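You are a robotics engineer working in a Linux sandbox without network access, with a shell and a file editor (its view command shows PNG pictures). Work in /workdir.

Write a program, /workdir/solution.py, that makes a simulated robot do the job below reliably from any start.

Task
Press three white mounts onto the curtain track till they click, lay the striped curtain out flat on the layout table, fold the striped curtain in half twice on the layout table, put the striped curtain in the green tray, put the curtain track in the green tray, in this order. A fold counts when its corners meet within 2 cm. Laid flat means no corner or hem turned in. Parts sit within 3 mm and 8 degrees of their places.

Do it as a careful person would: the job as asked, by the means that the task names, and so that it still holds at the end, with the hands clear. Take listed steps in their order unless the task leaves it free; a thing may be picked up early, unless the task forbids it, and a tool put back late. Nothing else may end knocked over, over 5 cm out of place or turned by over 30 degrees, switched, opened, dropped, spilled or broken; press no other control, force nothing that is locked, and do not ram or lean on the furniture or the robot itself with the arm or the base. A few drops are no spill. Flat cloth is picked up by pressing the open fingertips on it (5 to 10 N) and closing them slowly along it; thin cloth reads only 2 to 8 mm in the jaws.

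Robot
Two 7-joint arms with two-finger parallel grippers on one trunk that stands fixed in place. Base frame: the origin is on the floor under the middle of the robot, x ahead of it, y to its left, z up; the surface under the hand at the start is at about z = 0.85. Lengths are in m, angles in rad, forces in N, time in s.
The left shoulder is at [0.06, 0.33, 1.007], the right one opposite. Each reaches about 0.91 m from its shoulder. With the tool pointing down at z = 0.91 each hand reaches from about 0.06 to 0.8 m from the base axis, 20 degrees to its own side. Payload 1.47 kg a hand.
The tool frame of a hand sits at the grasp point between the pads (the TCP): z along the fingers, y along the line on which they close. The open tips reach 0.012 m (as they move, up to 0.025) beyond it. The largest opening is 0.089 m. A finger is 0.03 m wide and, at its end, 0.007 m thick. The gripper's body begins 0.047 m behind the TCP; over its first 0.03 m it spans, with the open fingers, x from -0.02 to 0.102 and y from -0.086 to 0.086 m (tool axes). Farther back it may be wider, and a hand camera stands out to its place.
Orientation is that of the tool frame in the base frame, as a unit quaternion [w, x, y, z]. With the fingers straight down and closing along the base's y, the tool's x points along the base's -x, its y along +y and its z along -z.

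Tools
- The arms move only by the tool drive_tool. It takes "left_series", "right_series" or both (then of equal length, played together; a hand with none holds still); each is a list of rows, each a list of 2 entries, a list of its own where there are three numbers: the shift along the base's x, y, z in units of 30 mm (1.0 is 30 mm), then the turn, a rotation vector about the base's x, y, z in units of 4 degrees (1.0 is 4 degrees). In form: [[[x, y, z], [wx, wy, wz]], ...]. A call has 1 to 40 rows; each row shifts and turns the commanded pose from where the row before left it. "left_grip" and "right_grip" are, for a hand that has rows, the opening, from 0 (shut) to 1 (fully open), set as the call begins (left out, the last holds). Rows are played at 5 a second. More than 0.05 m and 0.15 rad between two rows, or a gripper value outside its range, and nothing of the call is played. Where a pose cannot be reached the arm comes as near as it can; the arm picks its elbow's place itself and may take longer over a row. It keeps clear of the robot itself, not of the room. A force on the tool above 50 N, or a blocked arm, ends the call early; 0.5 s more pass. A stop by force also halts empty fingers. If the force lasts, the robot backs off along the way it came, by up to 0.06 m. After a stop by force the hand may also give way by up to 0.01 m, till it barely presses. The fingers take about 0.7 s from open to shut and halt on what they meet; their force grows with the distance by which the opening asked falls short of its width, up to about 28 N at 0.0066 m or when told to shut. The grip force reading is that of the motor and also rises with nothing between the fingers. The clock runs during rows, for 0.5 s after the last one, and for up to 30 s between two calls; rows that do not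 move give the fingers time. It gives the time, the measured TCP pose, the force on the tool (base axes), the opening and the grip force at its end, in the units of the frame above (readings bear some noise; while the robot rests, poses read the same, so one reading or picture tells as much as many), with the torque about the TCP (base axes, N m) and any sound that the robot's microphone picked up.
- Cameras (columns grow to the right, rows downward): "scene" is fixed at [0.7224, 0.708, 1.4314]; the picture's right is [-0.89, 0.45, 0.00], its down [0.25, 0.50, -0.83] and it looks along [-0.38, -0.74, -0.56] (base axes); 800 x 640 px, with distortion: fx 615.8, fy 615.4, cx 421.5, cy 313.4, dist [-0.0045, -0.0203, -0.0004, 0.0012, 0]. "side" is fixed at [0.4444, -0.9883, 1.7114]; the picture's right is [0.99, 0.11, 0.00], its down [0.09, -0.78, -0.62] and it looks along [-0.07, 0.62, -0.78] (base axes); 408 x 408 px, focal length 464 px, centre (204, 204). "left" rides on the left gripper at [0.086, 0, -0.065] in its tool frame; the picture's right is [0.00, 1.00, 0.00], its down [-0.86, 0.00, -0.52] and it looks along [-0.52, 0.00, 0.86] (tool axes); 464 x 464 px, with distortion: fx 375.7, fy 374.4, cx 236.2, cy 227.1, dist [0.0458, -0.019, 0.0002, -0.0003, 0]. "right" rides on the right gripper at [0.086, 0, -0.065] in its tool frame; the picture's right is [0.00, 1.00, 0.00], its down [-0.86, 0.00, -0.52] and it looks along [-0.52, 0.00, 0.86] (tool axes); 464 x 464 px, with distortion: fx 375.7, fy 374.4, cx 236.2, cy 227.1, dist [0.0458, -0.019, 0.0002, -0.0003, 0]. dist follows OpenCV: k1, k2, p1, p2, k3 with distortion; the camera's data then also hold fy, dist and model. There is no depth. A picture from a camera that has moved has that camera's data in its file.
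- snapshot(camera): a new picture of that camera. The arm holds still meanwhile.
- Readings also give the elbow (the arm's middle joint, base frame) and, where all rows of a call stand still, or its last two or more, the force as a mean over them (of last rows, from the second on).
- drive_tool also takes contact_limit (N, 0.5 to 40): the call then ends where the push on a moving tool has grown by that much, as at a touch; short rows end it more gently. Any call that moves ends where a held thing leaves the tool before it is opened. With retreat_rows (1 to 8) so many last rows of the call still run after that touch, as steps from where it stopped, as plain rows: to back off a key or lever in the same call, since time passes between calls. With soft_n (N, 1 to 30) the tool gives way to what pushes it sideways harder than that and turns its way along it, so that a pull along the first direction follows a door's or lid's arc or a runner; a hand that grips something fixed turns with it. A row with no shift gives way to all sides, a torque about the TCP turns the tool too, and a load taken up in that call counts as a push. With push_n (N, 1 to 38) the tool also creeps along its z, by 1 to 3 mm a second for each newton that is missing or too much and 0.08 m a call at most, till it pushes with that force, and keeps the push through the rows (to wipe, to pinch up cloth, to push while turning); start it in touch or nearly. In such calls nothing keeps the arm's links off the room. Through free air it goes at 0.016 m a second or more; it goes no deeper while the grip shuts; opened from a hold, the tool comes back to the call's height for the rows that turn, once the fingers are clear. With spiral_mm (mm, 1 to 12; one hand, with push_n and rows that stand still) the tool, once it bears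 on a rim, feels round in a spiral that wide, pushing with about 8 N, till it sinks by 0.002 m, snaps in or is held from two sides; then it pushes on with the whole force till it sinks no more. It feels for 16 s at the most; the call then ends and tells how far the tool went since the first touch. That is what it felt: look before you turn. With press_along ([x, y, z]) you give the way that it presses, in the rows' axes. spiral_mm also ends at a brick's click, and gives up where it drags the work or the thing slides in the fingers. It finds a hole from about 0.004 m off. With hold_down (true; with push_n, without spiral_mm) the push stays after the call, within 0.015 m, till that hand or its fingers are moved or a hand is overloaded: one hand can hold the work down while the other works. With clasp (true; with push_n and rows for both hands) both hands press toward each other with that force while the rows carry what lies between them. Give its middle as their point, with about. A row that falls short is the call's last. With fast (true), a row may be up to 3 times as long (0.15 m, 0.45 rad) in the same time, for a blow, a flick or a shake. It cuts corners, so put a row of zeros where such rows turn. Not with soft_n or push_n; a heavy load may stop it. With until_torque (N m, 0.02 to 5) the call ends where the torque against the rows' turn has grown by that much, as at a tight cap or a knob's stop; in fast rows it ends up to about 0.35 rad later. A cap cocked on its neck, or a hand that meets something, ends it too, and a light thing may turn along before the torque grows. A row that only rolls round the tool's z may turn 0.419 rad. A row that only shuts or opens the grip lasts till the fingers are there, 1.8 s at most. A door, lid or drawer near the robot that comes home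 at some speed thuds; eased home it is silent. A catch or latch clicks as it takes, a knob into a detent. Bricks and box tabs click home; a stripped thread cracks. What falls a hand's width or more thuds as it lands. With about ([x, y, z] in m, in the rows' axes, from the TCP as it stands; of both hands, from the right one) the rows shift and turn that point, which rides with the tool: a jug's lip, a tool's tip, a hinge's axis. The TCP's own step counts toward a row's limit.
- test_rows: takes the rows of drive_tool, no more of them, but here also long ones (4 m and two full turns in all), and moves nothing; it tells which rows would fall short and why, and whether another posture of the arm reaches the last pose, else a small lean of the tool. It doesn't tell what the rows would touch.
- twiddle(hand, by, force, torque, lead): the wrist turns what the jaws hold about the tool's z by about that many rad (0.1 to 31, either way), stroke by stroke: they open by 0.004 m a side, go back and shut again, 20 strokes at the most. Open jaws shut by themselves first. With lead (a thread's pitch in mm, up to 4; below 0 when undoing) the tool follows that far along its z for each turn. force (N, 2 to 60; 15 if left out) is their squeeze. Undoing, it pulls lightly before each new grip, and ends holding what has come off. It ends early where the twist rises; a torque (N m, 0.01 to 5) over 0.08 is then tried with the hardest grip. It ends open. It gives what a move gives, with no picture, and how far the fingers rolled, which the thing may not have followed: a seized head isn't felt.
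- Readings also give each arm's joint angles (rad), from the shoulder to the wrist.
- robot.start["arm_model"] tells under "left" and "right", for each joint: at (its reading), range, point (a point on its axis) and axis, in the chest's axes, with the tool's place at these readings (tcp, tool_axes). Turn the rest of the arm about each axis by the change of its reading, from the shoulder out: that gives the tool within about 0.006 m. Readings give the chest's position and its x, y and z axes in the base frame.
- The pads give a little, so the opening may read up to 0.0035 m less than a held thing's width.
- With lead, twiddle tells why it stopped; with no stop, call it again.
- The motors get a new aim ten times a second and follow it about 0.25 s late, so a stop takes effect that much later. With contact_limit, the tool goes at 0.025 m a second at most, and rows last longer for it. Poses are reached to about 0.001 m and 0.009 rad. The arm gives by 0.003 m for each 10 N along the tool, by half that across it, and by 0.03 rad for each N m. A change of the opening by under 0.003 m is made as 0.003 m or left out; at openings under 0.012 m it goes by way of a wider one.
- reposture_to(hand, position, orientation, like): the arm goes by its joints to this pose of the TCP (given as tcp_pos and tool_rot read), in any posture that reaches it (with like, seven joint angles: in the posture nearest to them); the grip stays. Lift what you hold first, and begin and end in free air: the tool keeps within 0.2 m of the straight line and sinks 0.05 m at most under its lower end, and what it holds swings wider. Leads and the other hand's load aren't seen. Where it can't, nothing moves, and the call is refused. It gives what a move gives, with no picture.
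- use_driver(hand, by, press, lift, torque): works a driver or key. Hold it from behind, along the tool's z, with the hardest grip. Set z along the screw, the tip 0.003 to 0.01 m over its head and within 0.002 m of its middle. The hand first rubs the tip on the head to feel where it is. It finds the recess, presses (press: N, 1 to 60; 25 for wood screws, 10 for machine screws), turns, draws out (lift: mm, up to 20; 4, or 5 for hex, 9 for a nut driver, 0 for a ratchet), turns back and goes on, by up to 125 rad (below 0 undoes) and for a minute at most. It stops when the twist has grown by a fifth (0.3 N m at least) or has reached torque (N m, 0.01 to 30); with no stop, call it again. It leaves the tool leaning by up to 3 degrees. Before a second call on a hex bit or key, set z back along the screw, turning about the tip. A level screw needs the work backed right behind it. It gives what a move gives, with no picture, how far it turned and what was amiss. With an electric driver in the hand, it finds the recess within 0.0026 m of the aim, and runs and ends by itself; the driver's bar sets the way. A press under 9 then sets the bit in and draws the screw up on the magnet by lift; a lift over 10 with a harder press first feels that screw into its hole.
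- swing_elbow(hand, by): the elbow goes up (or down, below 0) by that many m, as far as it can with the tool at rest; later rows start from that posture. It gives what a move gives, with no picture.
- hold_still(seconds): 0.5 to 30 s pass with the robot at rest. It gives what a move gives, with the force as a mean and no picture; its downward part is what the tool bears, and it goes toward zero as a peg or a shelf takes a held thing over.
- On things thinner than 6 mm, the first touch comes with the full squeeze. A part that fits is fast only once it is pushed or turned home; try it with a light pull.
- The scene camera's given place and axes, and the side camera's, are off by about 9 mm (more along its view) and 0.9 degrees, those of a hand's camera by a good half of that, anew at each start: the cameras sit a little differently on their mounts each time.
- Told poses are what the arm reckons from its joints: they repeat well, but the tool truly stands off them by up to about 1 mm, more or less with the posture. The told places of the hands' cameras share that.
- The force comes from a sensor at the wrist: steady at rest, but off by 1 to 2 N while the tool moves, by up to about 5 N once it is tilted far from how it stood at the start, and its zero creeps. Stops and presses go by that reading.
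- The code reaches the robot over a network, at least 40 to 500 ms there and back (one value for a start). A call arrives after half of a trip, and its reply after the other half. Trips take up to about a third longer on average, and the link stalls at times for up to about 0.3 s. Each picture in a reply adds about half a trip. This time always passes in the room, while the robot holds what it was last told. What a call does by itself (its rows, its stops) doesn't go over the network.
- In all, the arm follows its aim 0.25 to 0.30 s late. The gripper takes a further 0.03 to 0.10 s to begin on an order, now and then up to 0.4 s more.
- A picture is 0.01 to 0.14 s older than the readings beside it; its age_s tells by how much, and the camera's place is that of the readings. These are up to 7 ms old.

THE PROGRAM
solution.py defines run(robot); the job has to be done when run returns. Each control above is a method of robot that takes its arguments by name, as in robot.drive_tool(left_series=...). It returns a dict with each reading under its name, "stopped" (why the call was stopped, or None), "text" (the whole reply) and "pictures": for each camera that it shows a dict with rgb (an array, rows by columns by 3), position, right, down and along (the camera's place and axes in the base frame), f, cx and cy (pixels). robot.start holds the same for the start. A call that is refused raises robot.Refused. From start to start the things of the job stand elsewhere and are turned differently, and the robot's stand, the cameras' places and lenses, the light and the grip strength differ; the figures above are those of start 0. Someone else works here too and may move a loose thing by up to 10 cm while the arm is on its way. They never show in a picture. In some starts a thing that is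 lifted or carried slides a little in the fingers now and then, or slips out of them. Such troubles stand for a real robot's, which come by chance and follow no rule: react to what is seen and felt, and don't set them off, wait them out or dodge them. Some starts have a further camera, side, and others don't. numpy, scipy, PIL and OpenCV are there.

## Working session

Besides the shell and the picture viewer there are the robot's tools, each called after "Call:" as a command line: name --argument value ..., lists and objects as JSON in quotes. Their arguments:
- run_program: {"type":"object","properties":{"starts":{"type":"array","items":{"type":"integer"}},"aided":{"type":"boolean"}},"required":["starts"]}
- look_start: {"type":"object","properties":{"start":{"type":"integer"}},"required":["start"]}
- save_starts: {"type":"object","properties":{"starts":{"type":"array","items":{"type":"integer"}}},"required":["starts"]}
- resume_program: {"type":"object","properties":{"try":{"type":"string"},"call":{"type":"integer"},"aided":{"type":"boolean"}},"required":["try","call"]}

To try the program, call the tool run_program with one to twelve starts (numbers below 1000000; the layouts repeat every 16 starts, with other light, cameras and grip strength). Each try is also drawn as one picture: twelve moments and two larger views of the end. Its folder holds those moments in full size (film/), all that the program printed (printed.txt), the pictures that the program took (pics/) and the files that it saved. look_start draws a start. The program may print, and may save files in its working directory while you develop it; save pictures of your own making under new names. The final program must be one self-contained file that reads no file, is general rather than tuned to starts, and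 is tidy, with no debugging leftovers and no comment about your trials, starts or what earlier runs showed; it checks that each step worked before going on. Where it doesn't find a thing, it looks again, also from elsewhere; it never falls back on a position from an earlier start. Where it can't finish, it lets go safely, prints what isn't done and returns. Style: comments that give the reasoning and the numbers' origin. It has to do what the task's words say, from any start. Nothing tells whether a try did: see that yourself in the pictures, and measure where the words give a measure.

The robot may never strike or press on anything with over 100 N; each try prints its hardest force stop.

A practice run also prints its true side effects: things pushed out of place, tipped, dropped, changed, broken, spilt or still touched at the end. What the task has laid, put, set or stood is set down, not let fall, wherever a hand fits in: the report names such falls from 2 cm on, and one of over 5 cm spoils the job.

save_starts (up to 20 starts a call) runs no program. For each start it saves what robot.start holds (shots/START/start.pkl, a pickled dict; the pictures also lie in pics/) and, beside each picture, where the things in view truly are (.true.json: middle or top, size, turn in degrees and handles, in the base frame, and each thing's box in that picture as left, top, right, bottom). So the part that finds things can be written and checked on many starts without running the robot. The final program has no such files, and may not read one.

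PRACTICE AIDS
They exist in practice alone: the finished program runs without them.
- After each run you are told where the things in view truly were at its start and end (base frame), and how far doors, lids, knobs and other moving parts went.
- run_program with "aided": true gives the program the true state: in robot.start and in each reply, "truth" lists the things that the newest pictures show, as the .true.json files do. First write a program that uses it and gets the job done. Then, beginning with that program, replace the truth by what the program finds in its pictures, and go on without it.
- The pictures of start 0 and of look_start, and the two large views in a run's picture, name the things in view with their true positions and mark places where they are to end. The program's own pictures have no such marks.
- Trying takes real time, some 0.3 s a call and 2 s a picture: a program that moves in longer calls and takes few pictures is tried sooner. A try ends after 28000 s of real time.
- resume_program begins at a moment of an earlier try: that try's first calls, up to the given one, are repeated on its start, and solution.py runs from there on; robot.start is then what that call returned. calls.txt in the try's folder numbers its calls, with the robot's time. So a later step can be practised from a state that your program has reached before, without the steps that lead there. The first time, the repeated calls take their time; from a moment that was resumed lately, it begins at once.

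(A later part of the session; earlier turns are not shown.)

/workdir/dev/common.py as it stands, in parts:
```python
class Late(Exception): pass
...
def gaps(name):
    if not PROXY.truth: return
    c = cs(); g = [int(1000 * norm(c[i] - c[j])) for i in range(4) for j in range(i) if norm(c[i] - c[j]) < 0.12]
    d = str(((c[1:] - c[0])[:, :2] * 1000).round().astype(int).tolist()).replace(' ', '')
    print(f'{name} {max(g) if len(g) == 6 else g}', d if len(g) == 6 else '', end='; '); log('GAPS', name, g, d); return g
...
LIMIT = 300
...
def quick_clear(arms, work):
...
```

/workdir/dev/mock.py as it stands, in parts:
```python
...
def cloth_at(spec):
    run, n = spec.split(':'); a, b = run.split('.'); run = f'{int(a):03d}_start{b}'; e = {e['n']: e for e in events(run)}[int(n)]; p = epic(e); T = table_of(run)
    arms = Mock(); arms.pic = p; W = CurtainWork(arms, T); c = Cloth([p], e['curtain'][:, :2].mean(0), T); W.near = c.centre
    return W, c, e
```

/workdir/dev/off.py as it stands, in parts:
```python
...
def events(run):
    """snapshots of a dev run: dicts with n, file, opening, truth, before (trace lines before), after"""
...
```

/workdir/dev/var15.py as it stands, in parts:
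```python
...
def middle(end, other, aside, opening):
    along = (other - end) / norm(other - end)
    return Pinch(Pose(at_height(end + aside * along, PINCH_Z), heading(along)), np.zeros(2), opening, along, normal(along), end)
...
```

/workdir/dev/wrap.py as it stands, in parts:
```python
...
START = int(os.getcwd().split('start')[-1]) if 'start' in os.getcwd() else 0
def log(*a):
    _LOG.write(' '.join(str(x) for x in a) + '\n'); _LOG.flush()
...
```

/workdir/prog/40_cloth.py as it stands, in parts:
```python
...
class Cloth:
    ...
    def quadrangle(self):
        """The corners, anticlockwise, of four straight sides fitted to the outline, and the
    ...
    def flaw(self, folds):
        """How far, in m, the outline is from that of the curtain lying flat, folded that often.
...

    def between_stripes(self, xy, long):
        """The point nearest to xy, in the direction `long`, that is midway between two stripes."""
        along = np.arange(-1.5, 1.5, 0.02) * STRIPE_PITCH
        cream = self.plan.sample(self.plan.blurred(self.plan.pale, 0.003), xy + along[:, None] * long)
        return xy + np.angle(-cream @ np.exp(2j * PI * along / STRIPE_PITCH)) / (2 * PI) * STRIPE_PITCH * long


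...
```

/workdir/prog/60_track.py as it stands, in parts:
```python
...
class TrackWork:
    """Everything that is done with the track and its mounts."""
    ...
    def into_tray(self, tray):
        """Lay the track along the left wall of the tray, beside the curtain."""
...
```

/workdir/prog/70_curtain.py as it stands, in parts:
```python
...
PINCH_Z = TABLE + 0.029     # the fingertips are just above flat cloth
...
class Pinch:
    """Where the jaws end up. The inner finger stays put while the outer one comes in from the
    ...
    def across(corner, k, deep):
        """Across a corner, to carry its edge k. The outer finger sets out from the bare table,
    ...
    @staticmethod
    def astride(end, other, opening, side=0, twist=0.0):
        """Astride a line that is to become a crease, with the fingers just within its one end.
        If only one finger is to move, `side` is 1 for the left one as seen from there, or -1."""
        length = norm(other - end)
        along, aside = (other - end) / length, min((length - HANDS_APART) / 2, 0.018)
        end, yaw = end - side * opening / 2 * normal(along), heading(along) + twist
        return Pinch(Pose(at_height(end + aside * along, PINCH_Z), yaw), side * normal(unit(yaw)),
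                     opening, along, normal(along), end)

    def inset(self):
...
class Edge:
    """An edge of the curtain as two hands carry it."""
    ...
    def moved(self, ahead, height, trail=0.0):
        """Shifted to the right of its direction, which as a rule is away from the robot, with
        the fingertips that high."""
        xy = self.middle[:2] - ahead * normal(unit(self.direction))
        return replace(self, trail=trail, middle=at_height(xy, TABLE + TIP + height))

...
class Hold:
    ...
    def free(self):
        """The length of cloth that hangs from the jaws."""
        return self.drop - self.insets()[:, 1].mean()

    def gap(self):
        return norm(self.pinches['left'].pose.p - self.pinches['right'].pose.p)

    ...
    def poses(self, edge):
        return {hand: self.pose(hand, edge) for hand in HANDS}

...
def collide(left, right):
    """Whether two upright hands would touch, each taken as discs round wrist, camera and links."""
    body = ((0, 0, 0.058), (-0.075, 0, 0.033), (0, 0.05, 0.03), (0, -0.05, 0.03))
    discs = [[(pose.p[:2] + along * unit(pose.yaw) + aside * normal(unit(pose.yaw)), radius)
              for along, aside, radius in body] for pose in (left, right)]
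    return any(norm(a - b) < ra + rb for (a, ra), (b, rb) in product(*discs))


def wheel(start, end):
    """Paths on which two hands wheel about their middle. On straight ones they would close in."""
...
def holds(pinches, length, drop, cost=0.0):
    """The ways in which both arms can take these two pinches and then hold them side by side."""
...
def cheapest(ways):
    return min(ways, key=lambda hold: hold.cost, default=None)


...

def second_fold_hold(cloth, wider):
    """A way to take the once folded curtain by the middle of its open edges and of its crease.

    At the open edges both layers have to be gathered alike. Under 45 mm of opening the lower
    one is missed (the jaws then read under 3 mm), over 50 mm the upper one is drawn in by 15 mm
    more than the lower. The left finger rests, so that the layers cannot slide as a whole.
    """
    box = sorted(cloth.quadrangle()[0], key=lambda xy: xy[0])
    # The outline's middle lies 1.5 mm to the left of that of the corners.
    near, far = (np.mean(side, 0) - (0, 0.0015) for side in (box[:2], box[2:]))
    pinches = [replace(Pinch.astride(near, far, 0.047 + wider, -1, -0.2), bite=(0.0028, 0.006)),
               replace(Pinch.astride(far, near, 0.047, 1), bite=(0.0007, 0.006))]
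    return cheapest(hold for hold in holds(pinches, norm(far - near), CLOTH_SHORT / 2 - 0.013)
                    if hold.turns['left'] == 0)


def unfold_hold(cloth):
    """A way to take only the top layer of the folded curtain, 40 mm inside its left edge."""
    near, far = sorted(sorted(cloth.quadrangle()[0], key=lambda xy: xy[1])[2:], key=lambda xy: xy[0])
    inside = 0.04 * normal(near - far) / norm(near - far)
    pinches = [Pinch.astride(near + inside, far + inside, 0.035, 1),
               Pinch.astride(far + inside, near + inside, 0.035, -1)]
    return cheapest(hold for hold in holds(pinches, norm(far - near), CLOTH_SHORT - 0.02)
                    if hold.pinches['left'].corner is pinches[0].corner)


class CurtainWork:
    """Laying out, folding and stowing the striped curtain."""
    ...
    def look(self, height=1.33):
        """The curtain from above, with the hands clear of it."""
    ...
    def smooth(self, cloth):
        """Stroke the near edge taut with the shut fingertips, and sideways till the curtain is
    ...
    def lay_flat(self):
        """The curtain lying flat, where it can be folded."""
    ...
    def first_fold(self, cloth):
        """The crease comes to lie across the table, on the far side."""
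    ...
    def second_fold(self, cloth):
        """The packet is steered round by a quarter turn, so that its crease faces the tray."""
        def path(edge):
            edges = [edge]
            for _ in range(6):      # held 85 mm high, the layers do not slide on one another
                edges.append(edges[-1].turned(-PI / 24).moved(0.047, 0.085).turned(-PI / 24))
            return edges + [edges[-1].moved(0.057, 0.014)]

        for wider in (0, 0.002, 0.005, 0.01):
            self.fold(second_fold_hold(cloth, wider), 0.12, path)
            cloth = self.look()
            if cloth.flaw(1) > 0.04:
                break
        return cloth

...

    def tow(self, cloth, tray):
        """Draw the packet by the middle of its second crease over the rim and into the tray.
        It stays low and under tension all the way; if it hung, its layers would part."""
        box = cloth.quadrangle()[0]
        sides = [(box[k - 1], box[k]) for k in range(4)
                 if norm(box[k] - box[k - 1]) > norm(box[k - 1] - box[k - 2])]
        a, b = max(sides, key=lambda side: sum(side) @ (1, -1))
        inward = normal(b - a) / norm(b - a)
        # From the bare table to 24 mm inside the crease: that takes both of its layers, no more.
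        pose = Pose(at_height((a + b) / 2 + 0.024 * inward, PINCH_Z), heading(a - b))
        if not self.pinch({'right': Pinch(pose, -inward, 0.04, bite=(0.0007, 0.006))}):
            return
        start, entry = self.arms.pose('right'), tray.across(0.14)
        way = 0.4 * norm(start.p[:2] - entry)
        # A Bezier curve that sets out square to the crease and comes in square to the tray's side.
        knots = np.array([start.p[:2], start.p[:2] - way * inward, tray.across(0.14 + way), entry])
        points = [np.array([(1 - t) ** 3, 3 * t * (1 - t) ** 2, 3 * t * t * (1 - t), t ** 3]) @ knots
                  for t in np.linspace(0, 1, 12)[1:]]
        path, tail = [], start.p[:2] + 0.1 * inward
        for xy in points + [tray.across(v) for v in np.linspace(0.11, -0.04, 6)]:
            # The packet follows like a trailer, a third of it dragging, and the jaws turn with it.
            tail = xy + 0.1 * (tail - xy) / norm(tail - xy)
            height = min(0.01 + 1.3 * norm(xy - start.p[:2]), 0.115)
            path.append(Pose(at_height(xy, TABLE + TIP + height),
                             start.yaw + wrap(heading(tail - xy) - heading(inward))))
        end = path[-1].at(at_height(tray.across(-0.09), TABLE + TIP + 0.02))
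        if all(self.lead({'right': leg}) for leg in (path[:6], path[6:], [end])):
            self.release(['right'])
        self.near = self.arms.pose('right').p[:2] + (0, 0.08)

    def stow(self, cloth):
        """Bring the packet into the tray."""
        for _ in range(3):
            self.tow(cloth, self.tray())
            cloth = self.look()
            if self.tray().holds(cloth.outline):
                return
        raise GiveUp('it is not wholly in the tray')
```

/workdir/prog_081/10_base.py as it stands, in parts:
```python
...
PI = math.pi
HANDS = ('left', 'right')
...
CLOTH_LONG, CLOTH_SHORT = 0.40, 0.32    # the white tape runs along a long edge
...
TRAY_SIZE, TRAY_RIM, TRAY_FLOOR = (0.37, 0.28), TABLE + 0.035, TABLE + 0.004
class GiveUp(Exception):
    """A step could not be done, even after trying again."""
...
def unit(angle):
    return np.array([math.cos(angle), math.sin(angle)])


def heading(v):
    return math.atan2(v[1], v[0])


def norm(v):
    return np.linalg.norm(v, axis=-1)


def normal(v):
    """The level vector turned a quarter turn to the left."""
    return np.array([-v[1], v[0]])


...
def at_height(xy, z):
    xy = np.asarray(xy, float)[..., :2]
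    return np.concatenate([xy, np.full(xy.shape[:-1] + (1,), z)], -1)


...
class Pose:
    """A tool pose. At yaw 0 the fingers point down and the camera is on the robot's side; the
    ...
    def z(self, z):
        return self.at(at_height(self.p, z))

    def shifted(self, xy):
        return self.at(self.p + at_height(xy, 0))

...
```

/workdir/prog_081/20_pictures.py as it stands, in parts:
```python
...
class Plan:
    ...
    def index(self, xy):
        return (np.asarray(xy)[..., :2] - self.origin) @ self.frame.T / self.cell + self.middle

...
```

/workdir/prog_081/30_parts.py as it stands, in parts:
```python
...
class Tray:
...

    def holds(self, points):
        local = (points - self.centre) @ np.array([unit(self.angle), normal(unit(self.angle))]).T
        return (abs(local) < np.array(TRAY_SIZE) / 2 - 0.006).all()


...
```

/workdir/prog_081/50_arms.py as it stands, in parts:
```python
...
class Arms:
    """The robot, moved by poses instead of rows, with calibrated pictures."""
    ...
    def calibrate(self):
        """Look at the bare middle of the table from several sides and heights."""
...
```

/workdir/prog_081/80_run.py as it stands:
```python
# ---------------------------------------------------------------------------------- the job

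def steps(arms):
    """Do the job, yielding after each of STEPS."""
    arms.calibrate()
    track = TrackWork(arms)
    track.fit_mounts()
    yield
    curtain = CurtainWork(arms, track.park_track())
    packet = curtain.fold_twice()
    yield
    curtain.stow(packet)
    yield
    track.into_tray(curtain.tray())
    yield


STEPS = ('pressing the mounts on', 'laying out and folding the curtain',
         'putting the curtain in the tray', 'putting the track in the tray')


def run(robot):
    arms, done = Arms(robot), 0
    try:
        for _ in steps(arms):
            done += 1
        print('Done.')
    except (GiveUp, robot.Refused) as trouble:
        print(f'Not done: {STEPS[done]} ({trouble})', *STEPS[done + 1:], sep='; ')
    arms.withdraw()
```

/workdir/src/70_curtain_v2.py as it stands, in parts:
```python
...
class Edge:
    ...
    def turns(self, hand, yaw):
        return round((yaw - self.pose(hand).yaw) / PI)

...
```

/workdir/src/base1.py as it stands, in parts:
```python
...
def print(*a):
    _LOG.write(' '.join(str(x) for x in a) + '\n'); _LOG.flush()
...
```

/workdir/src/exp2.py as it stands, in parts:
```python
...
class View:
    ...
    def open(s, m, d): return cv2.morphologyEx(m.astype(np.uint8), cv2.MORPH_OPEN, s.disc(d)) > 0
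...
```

```bash
cd /workdir/dev; cat var29.py; cat common.py | head -60; grep -h "^VAR" ../runs/080_start*/log.txt | head -0; for d in ../runs/080_start*; do echo $(basename $d) $(grep -h "^VAR" $d/log.txt | head -1); done
```

```text
exec(open('/workdir/dev/common.py').read())
_meet = CurtainWork.corners_meet
def corners_meet(self, attempt):
    log('> checked', 2); packet = self.look(1.08); gaps('F2'); f = packet.flaw(2); print('fl%.1f t%d' % (1000 * f, PROXY.clock), end='; ')
    return packet if attempt and f < (0.007, 0.008, 0.01, 0.013)[min(attempt, 3)] else None
CurtainWork.corners_meet = corners_meet
_first = CurtainWork.first_fold
def first_fold(self, cloth):
    tl = cloth.plan.xy[cloth.tape][:, 1].mean() > cloth.centre[1]
    cloth = _first(self, cloth); gaps(' TL F1' if tl else ' F1'); return cloth
CurtainWork.first_fold = first_fold
_unfold = CurtainWork.unfold
def unfold(self, cloth):
    print('U', end=''); _unfold(self, cloth)
CurtainWork.unfold = unfold
_trace(CurtainWork, 'smooth')
def run(robot):
    global LIMIT
    arms = Arms(robot); arms.calibrate(); work = TrackWork(arms); LIMIT = 130
    try:
        curtain = CurtainWork(arms, quick_clear(arms, work)); print('t%d;' % PROXY.clock, end=' '); LIMIT = 470
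        d = dict(curtain.table.__dict__); d['plan'] = dict(d['plan'].__dict__)
        import pickle; pickle.dump((arms.errors, d), open('state.pkl', 'wb'))
        cloth = curtain.fold_twice()
        curtain.tow(cloth, curtain.tray()); gaps('tray'); print('t%d' % PROXY.clock)
    except GiveUp as t: print('Not done', t)
    except Late: return print('late')
class Late(Exception): pass
def close(self, cloth, z):
    self.arms.travel({'left': overhead((cloth.centre[0] - 0.03, cloth.centre[1]), z)}); self.arms.look('left')
def cs():
    return np.array([t for t in PROXY.truth if t['name'] == 'striped curtain'][0]['own_corners'])
def gaps(name):
    if not PROXY.truth: return
    c = cs(); g = [int(1000 * norm(c[i] - c[j])) for i in range(4) for j in range(i) if norm(c[i] - c[j]) < 0.12]
    d = str(((c[1:] - c[0])[:, :2] * 1000).round().astype(int).tolist()).replace(' ', '')
    print(f'{name} {max(g) if len(g) == 6 else g}', d if len(g) == 6 else '', end='; '); log('GAPS', name, g, d); return g
_call = Arms.call
def call(self, *a, **k):
    if PROXY.clock > LIMIT: raise Late()
    return _call(self, *a, **k)
Arms.call = call
LIMIT = 300
for _n in ('drag', 'lay', 'swivel', 'unpinch'):
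    def _d(fn, n=_n):
        def g(*a, **k): print(n[0], end=''); return fn(*a, **k)
        return g
    setattr(CurtainWork, _n, _d(getattr(CurtainWork, _n)))
def quick_clear(arms, work):
    scene = work.survey(); edge = scene.table.edge
    for m in list(scene.loose):
        if m.head[0] < edge + 0.53 and abs(m.head[1]) < 0.3:
            ways = sorted(work.mount_grasps(scene, [m]), key=lambda w: w[0])
            if not ways: continue
            _, hand, _, yaw, pitch, shift, _ = ways[0]; g = legal(hand, m.grasp(yaw, pitch, shift))
            arms.travel({hand: g.drawn_back(0.06)}, 0.06); arms.move({hand: g}); arms.stay([hand], 0, rest=2)
            arms.move({hand: [g.z(0.97), legal(hand, g.at([edge - 0.06, 0.1 * SIDE[hand], 0.97]))]}, step=0.07, turn=0.28, fast=True); arms.stay([hand], 0.06)
            scene.loose.remove(m)
    for _ in range(3):
        o = scene.track.outline()
        if (o[:, 1] < -0.23).all() or (o[:, 0] > edge + 0.53).all(): break
        places = [Track(xy, angle) for xy in grid(np.arange(0.5, 0.75, 0.01), (-0.41,)) for angle in (PI / 2 - 0.2, PI / 2, PI / 2 + 0.2)]
        place = max(places, key=lambda place: min(scene.room(place.outline(), track=False), 0.06) - 0.01 * place.centre[0])
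        work.move_track(scene, place, detour=(-0.045, 0.28))
        scene = Scene(arms.survey(), work.first)
    return scene.table
080_start36 VAR 0.133 0.027 0.014 -0.2
080_start40 VAR 0.1405 0.02 0.01 0
080_start45 VAR 0.137 0.025 0.01 -0.2
080_start46 VAR 0.133 0.027 0.014 0
080_start49 VAR 0.1405 0.02 0.01 -0.2
080_start56 VAR 0.137 0.025 0.01 0
080_start58 VAR 0.133 0.027 0.014 -0.2
080_start61 VAR 0.1405 0.02 0.01 0
080_start62 VAR 0.137 0.025 0.01 -0.2
080_start63 VAR 0.133 0.027 0.014 0
080_start65 VAR 0.1405 0.02 0.01 -0.2
080_start66 VAR 0.137 0.025 0.01 0
```

```bash
cd /workdir; cp -r prog prog_082; python3 - <<'E'
def sub(f, a, b):
    s = open(f).read(); assert s.count(a) == 1, (f, a); open(f, 'w').write(s.replace(a, b))
f = 'prog/70_curtain.py'
s = open(f).read(); i, j = s.index('def second_fold_hold'), s.index('def unfold_hold')
open(f, 'w').write(s[:i] + '''def second_fold_hold(cloth, wider):
    """A way to take the once folded curtain by the middle of its open edges and of its crease.

    Both layers have to rise in one arch, and do so if 43 % of the length stays outside either
    finger. With more, the lower layer buckles off centre (the jaws then read under 3 mm); with
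    less, the upper one is drawn in 15 mm farther. An arch that is left from a failed pinch
    counts as gathered. The left finger rests, so that the layers cannot slide as a whole.
    """
    box = sorted(cloth.quadrangle()[0], key=lambda xy: xy[0])
    near, far = (np.mean(side, 0) for side in (box[:2], box[2:]))
    sides = [cloth.breadth(near, far), cloth.breadth(far, near)]
    pinches = []
    for (end, length), (other, _), side, least in zip(sides, sides[::-1], (-1, 1), (0.0028, 0.0007)):
        opening = max(length - 2 * 0.4277 * max(length, 0.335) + wider, 0.025)
        pinches.append(replace(Pinch.astride(end, other, opening, side), bite=(least, 0.006)))
    return cheapest(hold for hold in holds(pinches, norm(far - near), CLOTH_SHORT / 2 - 0.013)
                    if hold.turns['left'] == 0)


''' + s[j:])
sub(f, 'def astride(end, other, opening, side=0, twist=0.0):', 'def astride(end, other, opening, side=0):')
sub(f, '''        end, yaw = end - side * opening / 2 * normal(along), heading(along) + twist
        return Pinch(Pose(at_height(end + aside * along, PINCH_Z), yaw), side * normal(unit(yaw)),
                     opening, along, normal(along), end)
''', '''        end = end - side * opening / 2 * normal(along)
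        return Pinch(Pose(at_height(end + aside * along, PINCH_Z), heading(along)),
                     side * normal(along), opening, along, normal(along), end)
''')
sub(f, 'for wider in (0, 0.002, 0.005, 0.01):', 'for wider in (0, 0.002, 0.004, 0.006):')
sub(f, '''    def tow(self, cloth, tray):
        """Draw the packet by the middle of its second crease over the rim and into the tray.
        It stays low and under tension all the way; if it hung, its layers would part."""
''', '''    def tow(self, cloth, tray, depth, bite):
        """Draw the packet by the middle of its second crease over the rim and into the tray.
        It stays low and under tension all the way; if it hung, its layers would part."""
''')
sub(f, '''        # From the bare table to 24 mm inside the crease: that takes both of its layers, no more.
        pose = Pose(at_height((a + b) / 2 + 0.024 * inward, PINCH_Z), heading(a - b))
        if not self.pinch({'right': Pinch(pose, -inward, 0.04, bite=(0.0007, 0.006))}):
            return
''', '''        if tray.holds((a + b) / 2, 0.04):       # the fingers would catch the rim
            raise GiveUp('it lies on the rim of the tray')
        pose = Pose(at_height((a + b) / 2 + depth * inward, PINCH_Z), heading(a - b))
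        if not self.pinch({'right': Pinch(pose, -inward, 0.04, bite=bite)}, (7,)):
            return
''')
sub(f, 'np.linspace(0.11, -0.04, 6)', 'np.linspace(0.11, -0.028, 6)')
sub(f, 'tray.across(-0.09)', 'tray.across(-0.078)')
sub(f, '''        """Bring the packet into the tray."""
        for _ in range(3):
            self.tow(cloth, self.tray())
            cloth = self.look()
            if self.tray().holds(cloth.outline):
                return
''', '''        """Bring the packet into the tray. A pinch from the bare table to 26 mm inside the crease
        takes both of its layers; if the jaws read 2 mm they have the outer one alone."""
        tray = self.tray()
        for depth, least in ((0.026, 0.0023), (0.029, 0.0023), (0.032, 0.0023), (0.028, 0.0007)):
            self.tow(cloth, tray, depth, (least, 0.012))
            cloth = self.look(1.2)
            tray = self.tray()
            if tray.holds(cloth.outline, 0.008):    # seen from aside, the walls shift its outline
                return tray
''')
sub('prog/80_run.py', '''    curtain.stow(packet)
    yield
    track.into_tray(curtain.tray())
''', '''    tray = curtain.stow(packet)
    yield
    track.into_tray(tray)
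''')
sub('prog/30_parts.py', '''    def holds(self, points):
''', '''    def holds(self, points, slack=-0.006):
        """Whether all points lie within the outside of its rim, widened by `slack`."""
''')
sub('prog/30_parts.py', 'np.array(TRAY_SIZE) / 2 - 0.006', 'np.array(TRAY_SIZE) / 2 + slack')
sub('prog/40_cloth.py', '''    def between_stripes(''', '''    def breadth(self, start, toward):
        """The middle of the side that `start` lies on, and its length, from the outline between
        8 and 40 mm behind that side; the very corners tend to curl."""
        along = (toward - start) / norm(toward - start)
        depth, aside = np.array([along, normal(along)]) @ (self.outline - start).T
        left, right = (np.median(aside[(abs(depth - 0.024) < 0.016) & (way * aside > 0.1)])
                       for way in (1, -1))
        return start + (left + right) / 2 * normal(along), left - right

    def between_stripes(''')
E
cat > dev/var30.py <<'E'
exec(open('/workdir/dev/common.py').read())
_hold = second_fold_hold
def second_fold_hold(cloth, wider):
    if wider: return _hold(cloth, wider - 0.002)
    _b = cloth.breadth; first = [True]
    def breadth(a, b):
        end, length = _b(a, b)
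        if first[0]: first[0] = False; return end - (0, BIAS / 2), length      # the static finger alone is shifted
        return end, length
    cloth.breadth = breadth; h = _hold(cloth, 0); del cloth.breadth
    p = h.pinches['right']; p.pose = p.pose.shifted((0, -BIAS / 2)); p.opening -= BIAS
    return h
_pinch = CurtainWork.pinch
def pinch(self, pinches, *a):
    ok = _pinch(self, pinches, *a)
    if a: print('o%.0f' % (1000 * pinches['right'].opening), 'ok' if ok else 'MISS', end=' ')
    return ok
CurtainWork.pinch = pinch
_call2 = Arms.call; T0 = time.time()
def call(self, *a, **k):
    if time.time() - T0 > 1380: raise Late()
    return _call2(self, *a, **k)
Arms.call = call
def run(robot):
    global LIMIT, BIAS
    BIAS = (-0.0025, 0.0012, 0.004)[START % 3]; print('BIAS', BIAS, end=' '); log('VAR', BIAS)
    arms = Arms(robot); arms.calibrate(); work = TrackWork(arms); LIMIT = 130
    try:
        self = CurtainWork(arms, quick_clear(arms, work)); print('t%d;' % PROXY.clock, end=' '); LIMIT = 470
        self.smooth(self.lay_flat()); cloth = self.first_fold(self.look()); gaps(' F1')
        cloth = self.second_fold(cloth); cloth = self.look(1.08); gaps('F2'); print('fl%.1f t%d' % (1000 * cloth.flaw(2), PROXY.clock), end='; ')
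        tray = self.stow(cloth); gaps('tray'); print('t%d' % PROXY.clock)
    except GiveUp as t: print('Not done', t)
    except Late: return print('late')
E
cd dev; cat > t51.py <<'E'
from mock import *
for spec in ('81.45:', '81.56:144', '81.36:'):
    run, n = spec.split(':'); a, b = run.split('.'); R = f'{int(a):03d}_start{b}'
    if not n: n = [e['n'] for e in events(R) if any(x.startswith('> fold 0.12') for x in e['after'])][0]
    W, c, e = cloth_at(f'{run}:{n}'); h = second_fold_hold(c, 0)
    print(e['curtain'][:, :2].tolist(), h.turns, h.gap(), [(k, p.pose.p.round(4), round(p.pose.yaw, 3), round(p.opening, 4), p.outward.round(2), p.bite) for k, p in h.pinches.items()])
    # clearance of the hands in the wheel
    top = Edge(np.array([W.table.edge, 0.12, 0]), PI / 2, h.gap(), 0).moved(-0.045, h.free() + 0.03)
    P = wheel({k: h.pinches[k].pose.z(top.middle[2]) for k in HANDS}, h.poses(top))
    for l, r in zip(P['left'], P['right']): print('  ', l.p.round(3), round(l.yaw, 2), r.p.round(3), round(r.yaw, 2), collide(l, r))
E
python3 t51.py; cd ..; dev/build.sh dev/var30.py; grep -h -A1 "^< pinch True" runs/082_start1{00,03,04,07,09,11}/log.txt | grep "l2[0-9] r2[0-9]" | cut -c1-60,150-330; grep '^\[218 ' runs/082_start107/printed.txt | head -1
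```

```text
[[0.275, 0.163], [0.271, 0.16], [0.274, -0.168], [0.276, -0.172]] {'left': 0, 'right': -1} 0.17200087560109062 [('left', array([0.4604, 0.0225, 0.879 ]), 3.151, np.float64(0.0473), array([ 0.01, -1.  ]), (0.0007, 0.006)), ('right', array([0.2884, 0.0215, 0.879 ]), -3.133, np.float64(0.0484), array([ 0.01, -1.  ]), (0.0028, 0.006))]
   [0.402 0.074 1.052] 3.54 [0.239 0.019 1.052] -2.74 False
   [0.326 0.132 1.052] 3.93 [0.205 0.01  1.052] -2.35 False
   [0.239 0.177 1.052] 4.32 [0.184 0.014 1.052] -1.96 False
   [0.157 0.206 1.052] 4.71 [0.157 0.034 1.052] -1.57 False
[[0.286, 0.162], [0.281, 0.155], [0.272, -0.158], [0.272, -0.159]] {'left': 0, 'right': -1} 0.17205573712864386 [('left', array([0.4627, 0.0129, 0.879 ]), 3.121, np.float64(0.0279), array([-0.02, -1.  ]), (0.0007, 0.006)), ('right', array([0.2908, 0.0209, 0.879 ]), -3.162, np.float64(0.0367), array([-0.02, -1.  ]), (0.0028, 0.006))]
   [0.405 0.066 1.052] 3.52 [0.24  0.019 1.052] -2.76 False
   [0.33  0.128 1.052] 3.92 [0.206 0.009 1.052] -2.37 False
   [0.241 0.176 1.052] 4.31 [0.186 0.013 1.052] -1.97 False
   [0.159 0.206 1.052] 4.71 [0.159 0.034 1.052] -1.57 False
[[0.275, 0.168], [0.271, 0.165], [0.273, -0.167], [0.275, -0.167]] {'left': 0, 'right': -1} 0.17200343692665726 [('left', array([0.4603, 0.0235, 0.879 ]), 3.145, np.float64(0.0464), array([ 0., -1.]), (0.0007, 0.006)), ('right', array([0.2883, 0.024 , 0.879 ]), -3.138, np.float64(0.0486), array([ 0., -1.]), (0.0028, 0.006))]
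   [0.402 0.075 1.052] 3.54 [0.239 0.021 1.052] -2.75 False
   [0.328 0.133 1.052] 3.93 [0.206 0.011 1.052] -2.35 False
   [0.24  0.178 1.052] 4.32 [0.186 0.014 1.052] -1.96 False
   [0.159 0.206 1.052] 4.71 [0.159 0.034 1.052] -1.57 False
[149 drive l26 r26 {} t=220 real 60]   | l [0.1568, 0.109, 1.0023 gf5.7
[181 drive l23 r23 {} t=279 real 36]   | l [0.1569, 0.1477, .0021 gf20.2
[197 drive l25 r25 {} t=307 real 104]   | l [0.1566, 0.2066,.004 gf7.9
[159 drive l26 r26 {} t=262 real 53]   | l [0.2075, 0.1081, 0.002 gf8.6
[190 drive l22 r22 {} t=316 real 29]   | l [0.2073, 0.1476, w0.002 gf21.0
[206 drive l25 r25 {} t=346 real 114]   | l [0.2071, 0.2066, w0.0036 gf28.1
[160 drive l26 r26 {} t=268 real 60]   | r [0.1567, -0.1137,
[191 drive l22 r22 {} t=319 real 37]   | l [0.1575, 0.1487,  w0.002 gf27.7
[207 drive l25 r25 {} t=348 real 118]   | l [0.1564, 0.2054,.0035 gf27.9
[171 drive l26 r26 {} t=234 real 52]   | r [0.2065, -0.1076,
[202 drive l22 r22 {} t=288 real 36]   | l [0.2073, 0.1476, w0.0019 gf17.4
[218 drive l25 r25 {} t=315 real 102] stopped in row 20 (rig hardest at 50 N | l [0.276, 0.1818, 1.0524] F[-1.0, 0.3, 1.8] w0.0027 gf27.9 | r [0.2281, 0.0206, 1.0528] F[-1.0, 0.9, 0.9] w0.0041 gf27.8
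[154 drive l26 r26 {} t=265 real 59]   | l [0.1574, 0.108, 1 w0.0024 gf6.3
[185 drive l22 r22 {} t=321 real 39]   | l [0.1581, 0.1482, 0.002 gf21.9
[201 drive l25 r25 {} t=353 real 88]   | l [0.1576, 0.2062, w0.0036 gf28.4
[177 drive l26 r26 {} t=255 real 53]   | l [0.1548, 0.1123, 1] w0.0023 gf6.5
[208 drive l23 r23 {} t=308 real 30]   | l [0.1548, 0.1483, ] w0.002 gf23.1
[224 drive l25 r25 {} t=336 real 122]   | l [0.1548, 0.2061,] w0.0035 gf27.9
```

```bash
cd /workdir; cat dev/var30.py; wc -l prog/*.py solution.py
```

```text
exec(open('/workdir/dev/common.py').read())
_hold = second_fold_hold
def second_fold_hold(cloth, wider):
    if wider: return _hold(cloth, wider - 0.002)
    _b = cloth.breadth; first = [True]
    def breadth(a, b):
        end, length = _b(a, b)
        if first[0]: first[0] = False; return end - (0, BIAS / 2), length      # the static finger alone is shifted
        return end, length
    cloth.breadth = breadth; h = _hold(cloth, 0); del cloth.breadth
    p = h.pinches['right']; p.pose = p.pose.shifted((0, -BIAS / 2)); p.opening -= BIAS
    return h
_pinch = CurtainWork.pinch
def pinch(self, pinches, *a):
    ok = _pinch(self, pinches, *a)
    if a: print('o%.0f' % (1000 * pinches['right'].opening), 'ok' if ok else 'MISS', end=' ')
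    return ok
CurtainWork.pinch = pinch
_call2 = Arms.call; T0 = time.time()
def call(self, *a, **k):
    if time.time() - T0 > 1380: raise Late()
    return _call2(self, *a, **k)
Arms.call = call
def run(robot):
    global LIMIT, BIAS
    BIAS = (-0.0025, 0.0012, 0.004)[START % 3]; print('BIAS', BIAS, end=' '); log('VAR', BIAS)
    arms = Arms(robot); arms.calibrate(); work = TrackWork(arms); LIMIT = 130
    try:
        self = CurtainWork(arms, quick_clear(arms, work)); print('t%d;' % PROXY.clock, end=' '); LIMIT = 470
        self.smooth(self.lay_flat()); cloth = self.first_fold(self.look()); gaps(' F1')
        cloth = self.second_fold(cloth); cloth = self.look(1.08); gaps('F2'); print('fl%.1f t%d' % (1000 * cloth.flaw(2), PROXY.clock), end='; ')
        tray = self.stow(cloth); gaps('tray'); print('t%d' % PROXY.clock)
    except GiveUp as t: print('Not done', t)
    except Late: return print('late')
   154 prog/10_base.py
   190 prog/20_pictures.py
   254 prog/30_parts.py
   199 prog/40_cloth.py
   165 prog/50_arms.py
   393 prog/60_track.py
   550 prog/70_curtain.py
    30 prog/80_run.py
  2040 solution.py
  3975 total
```

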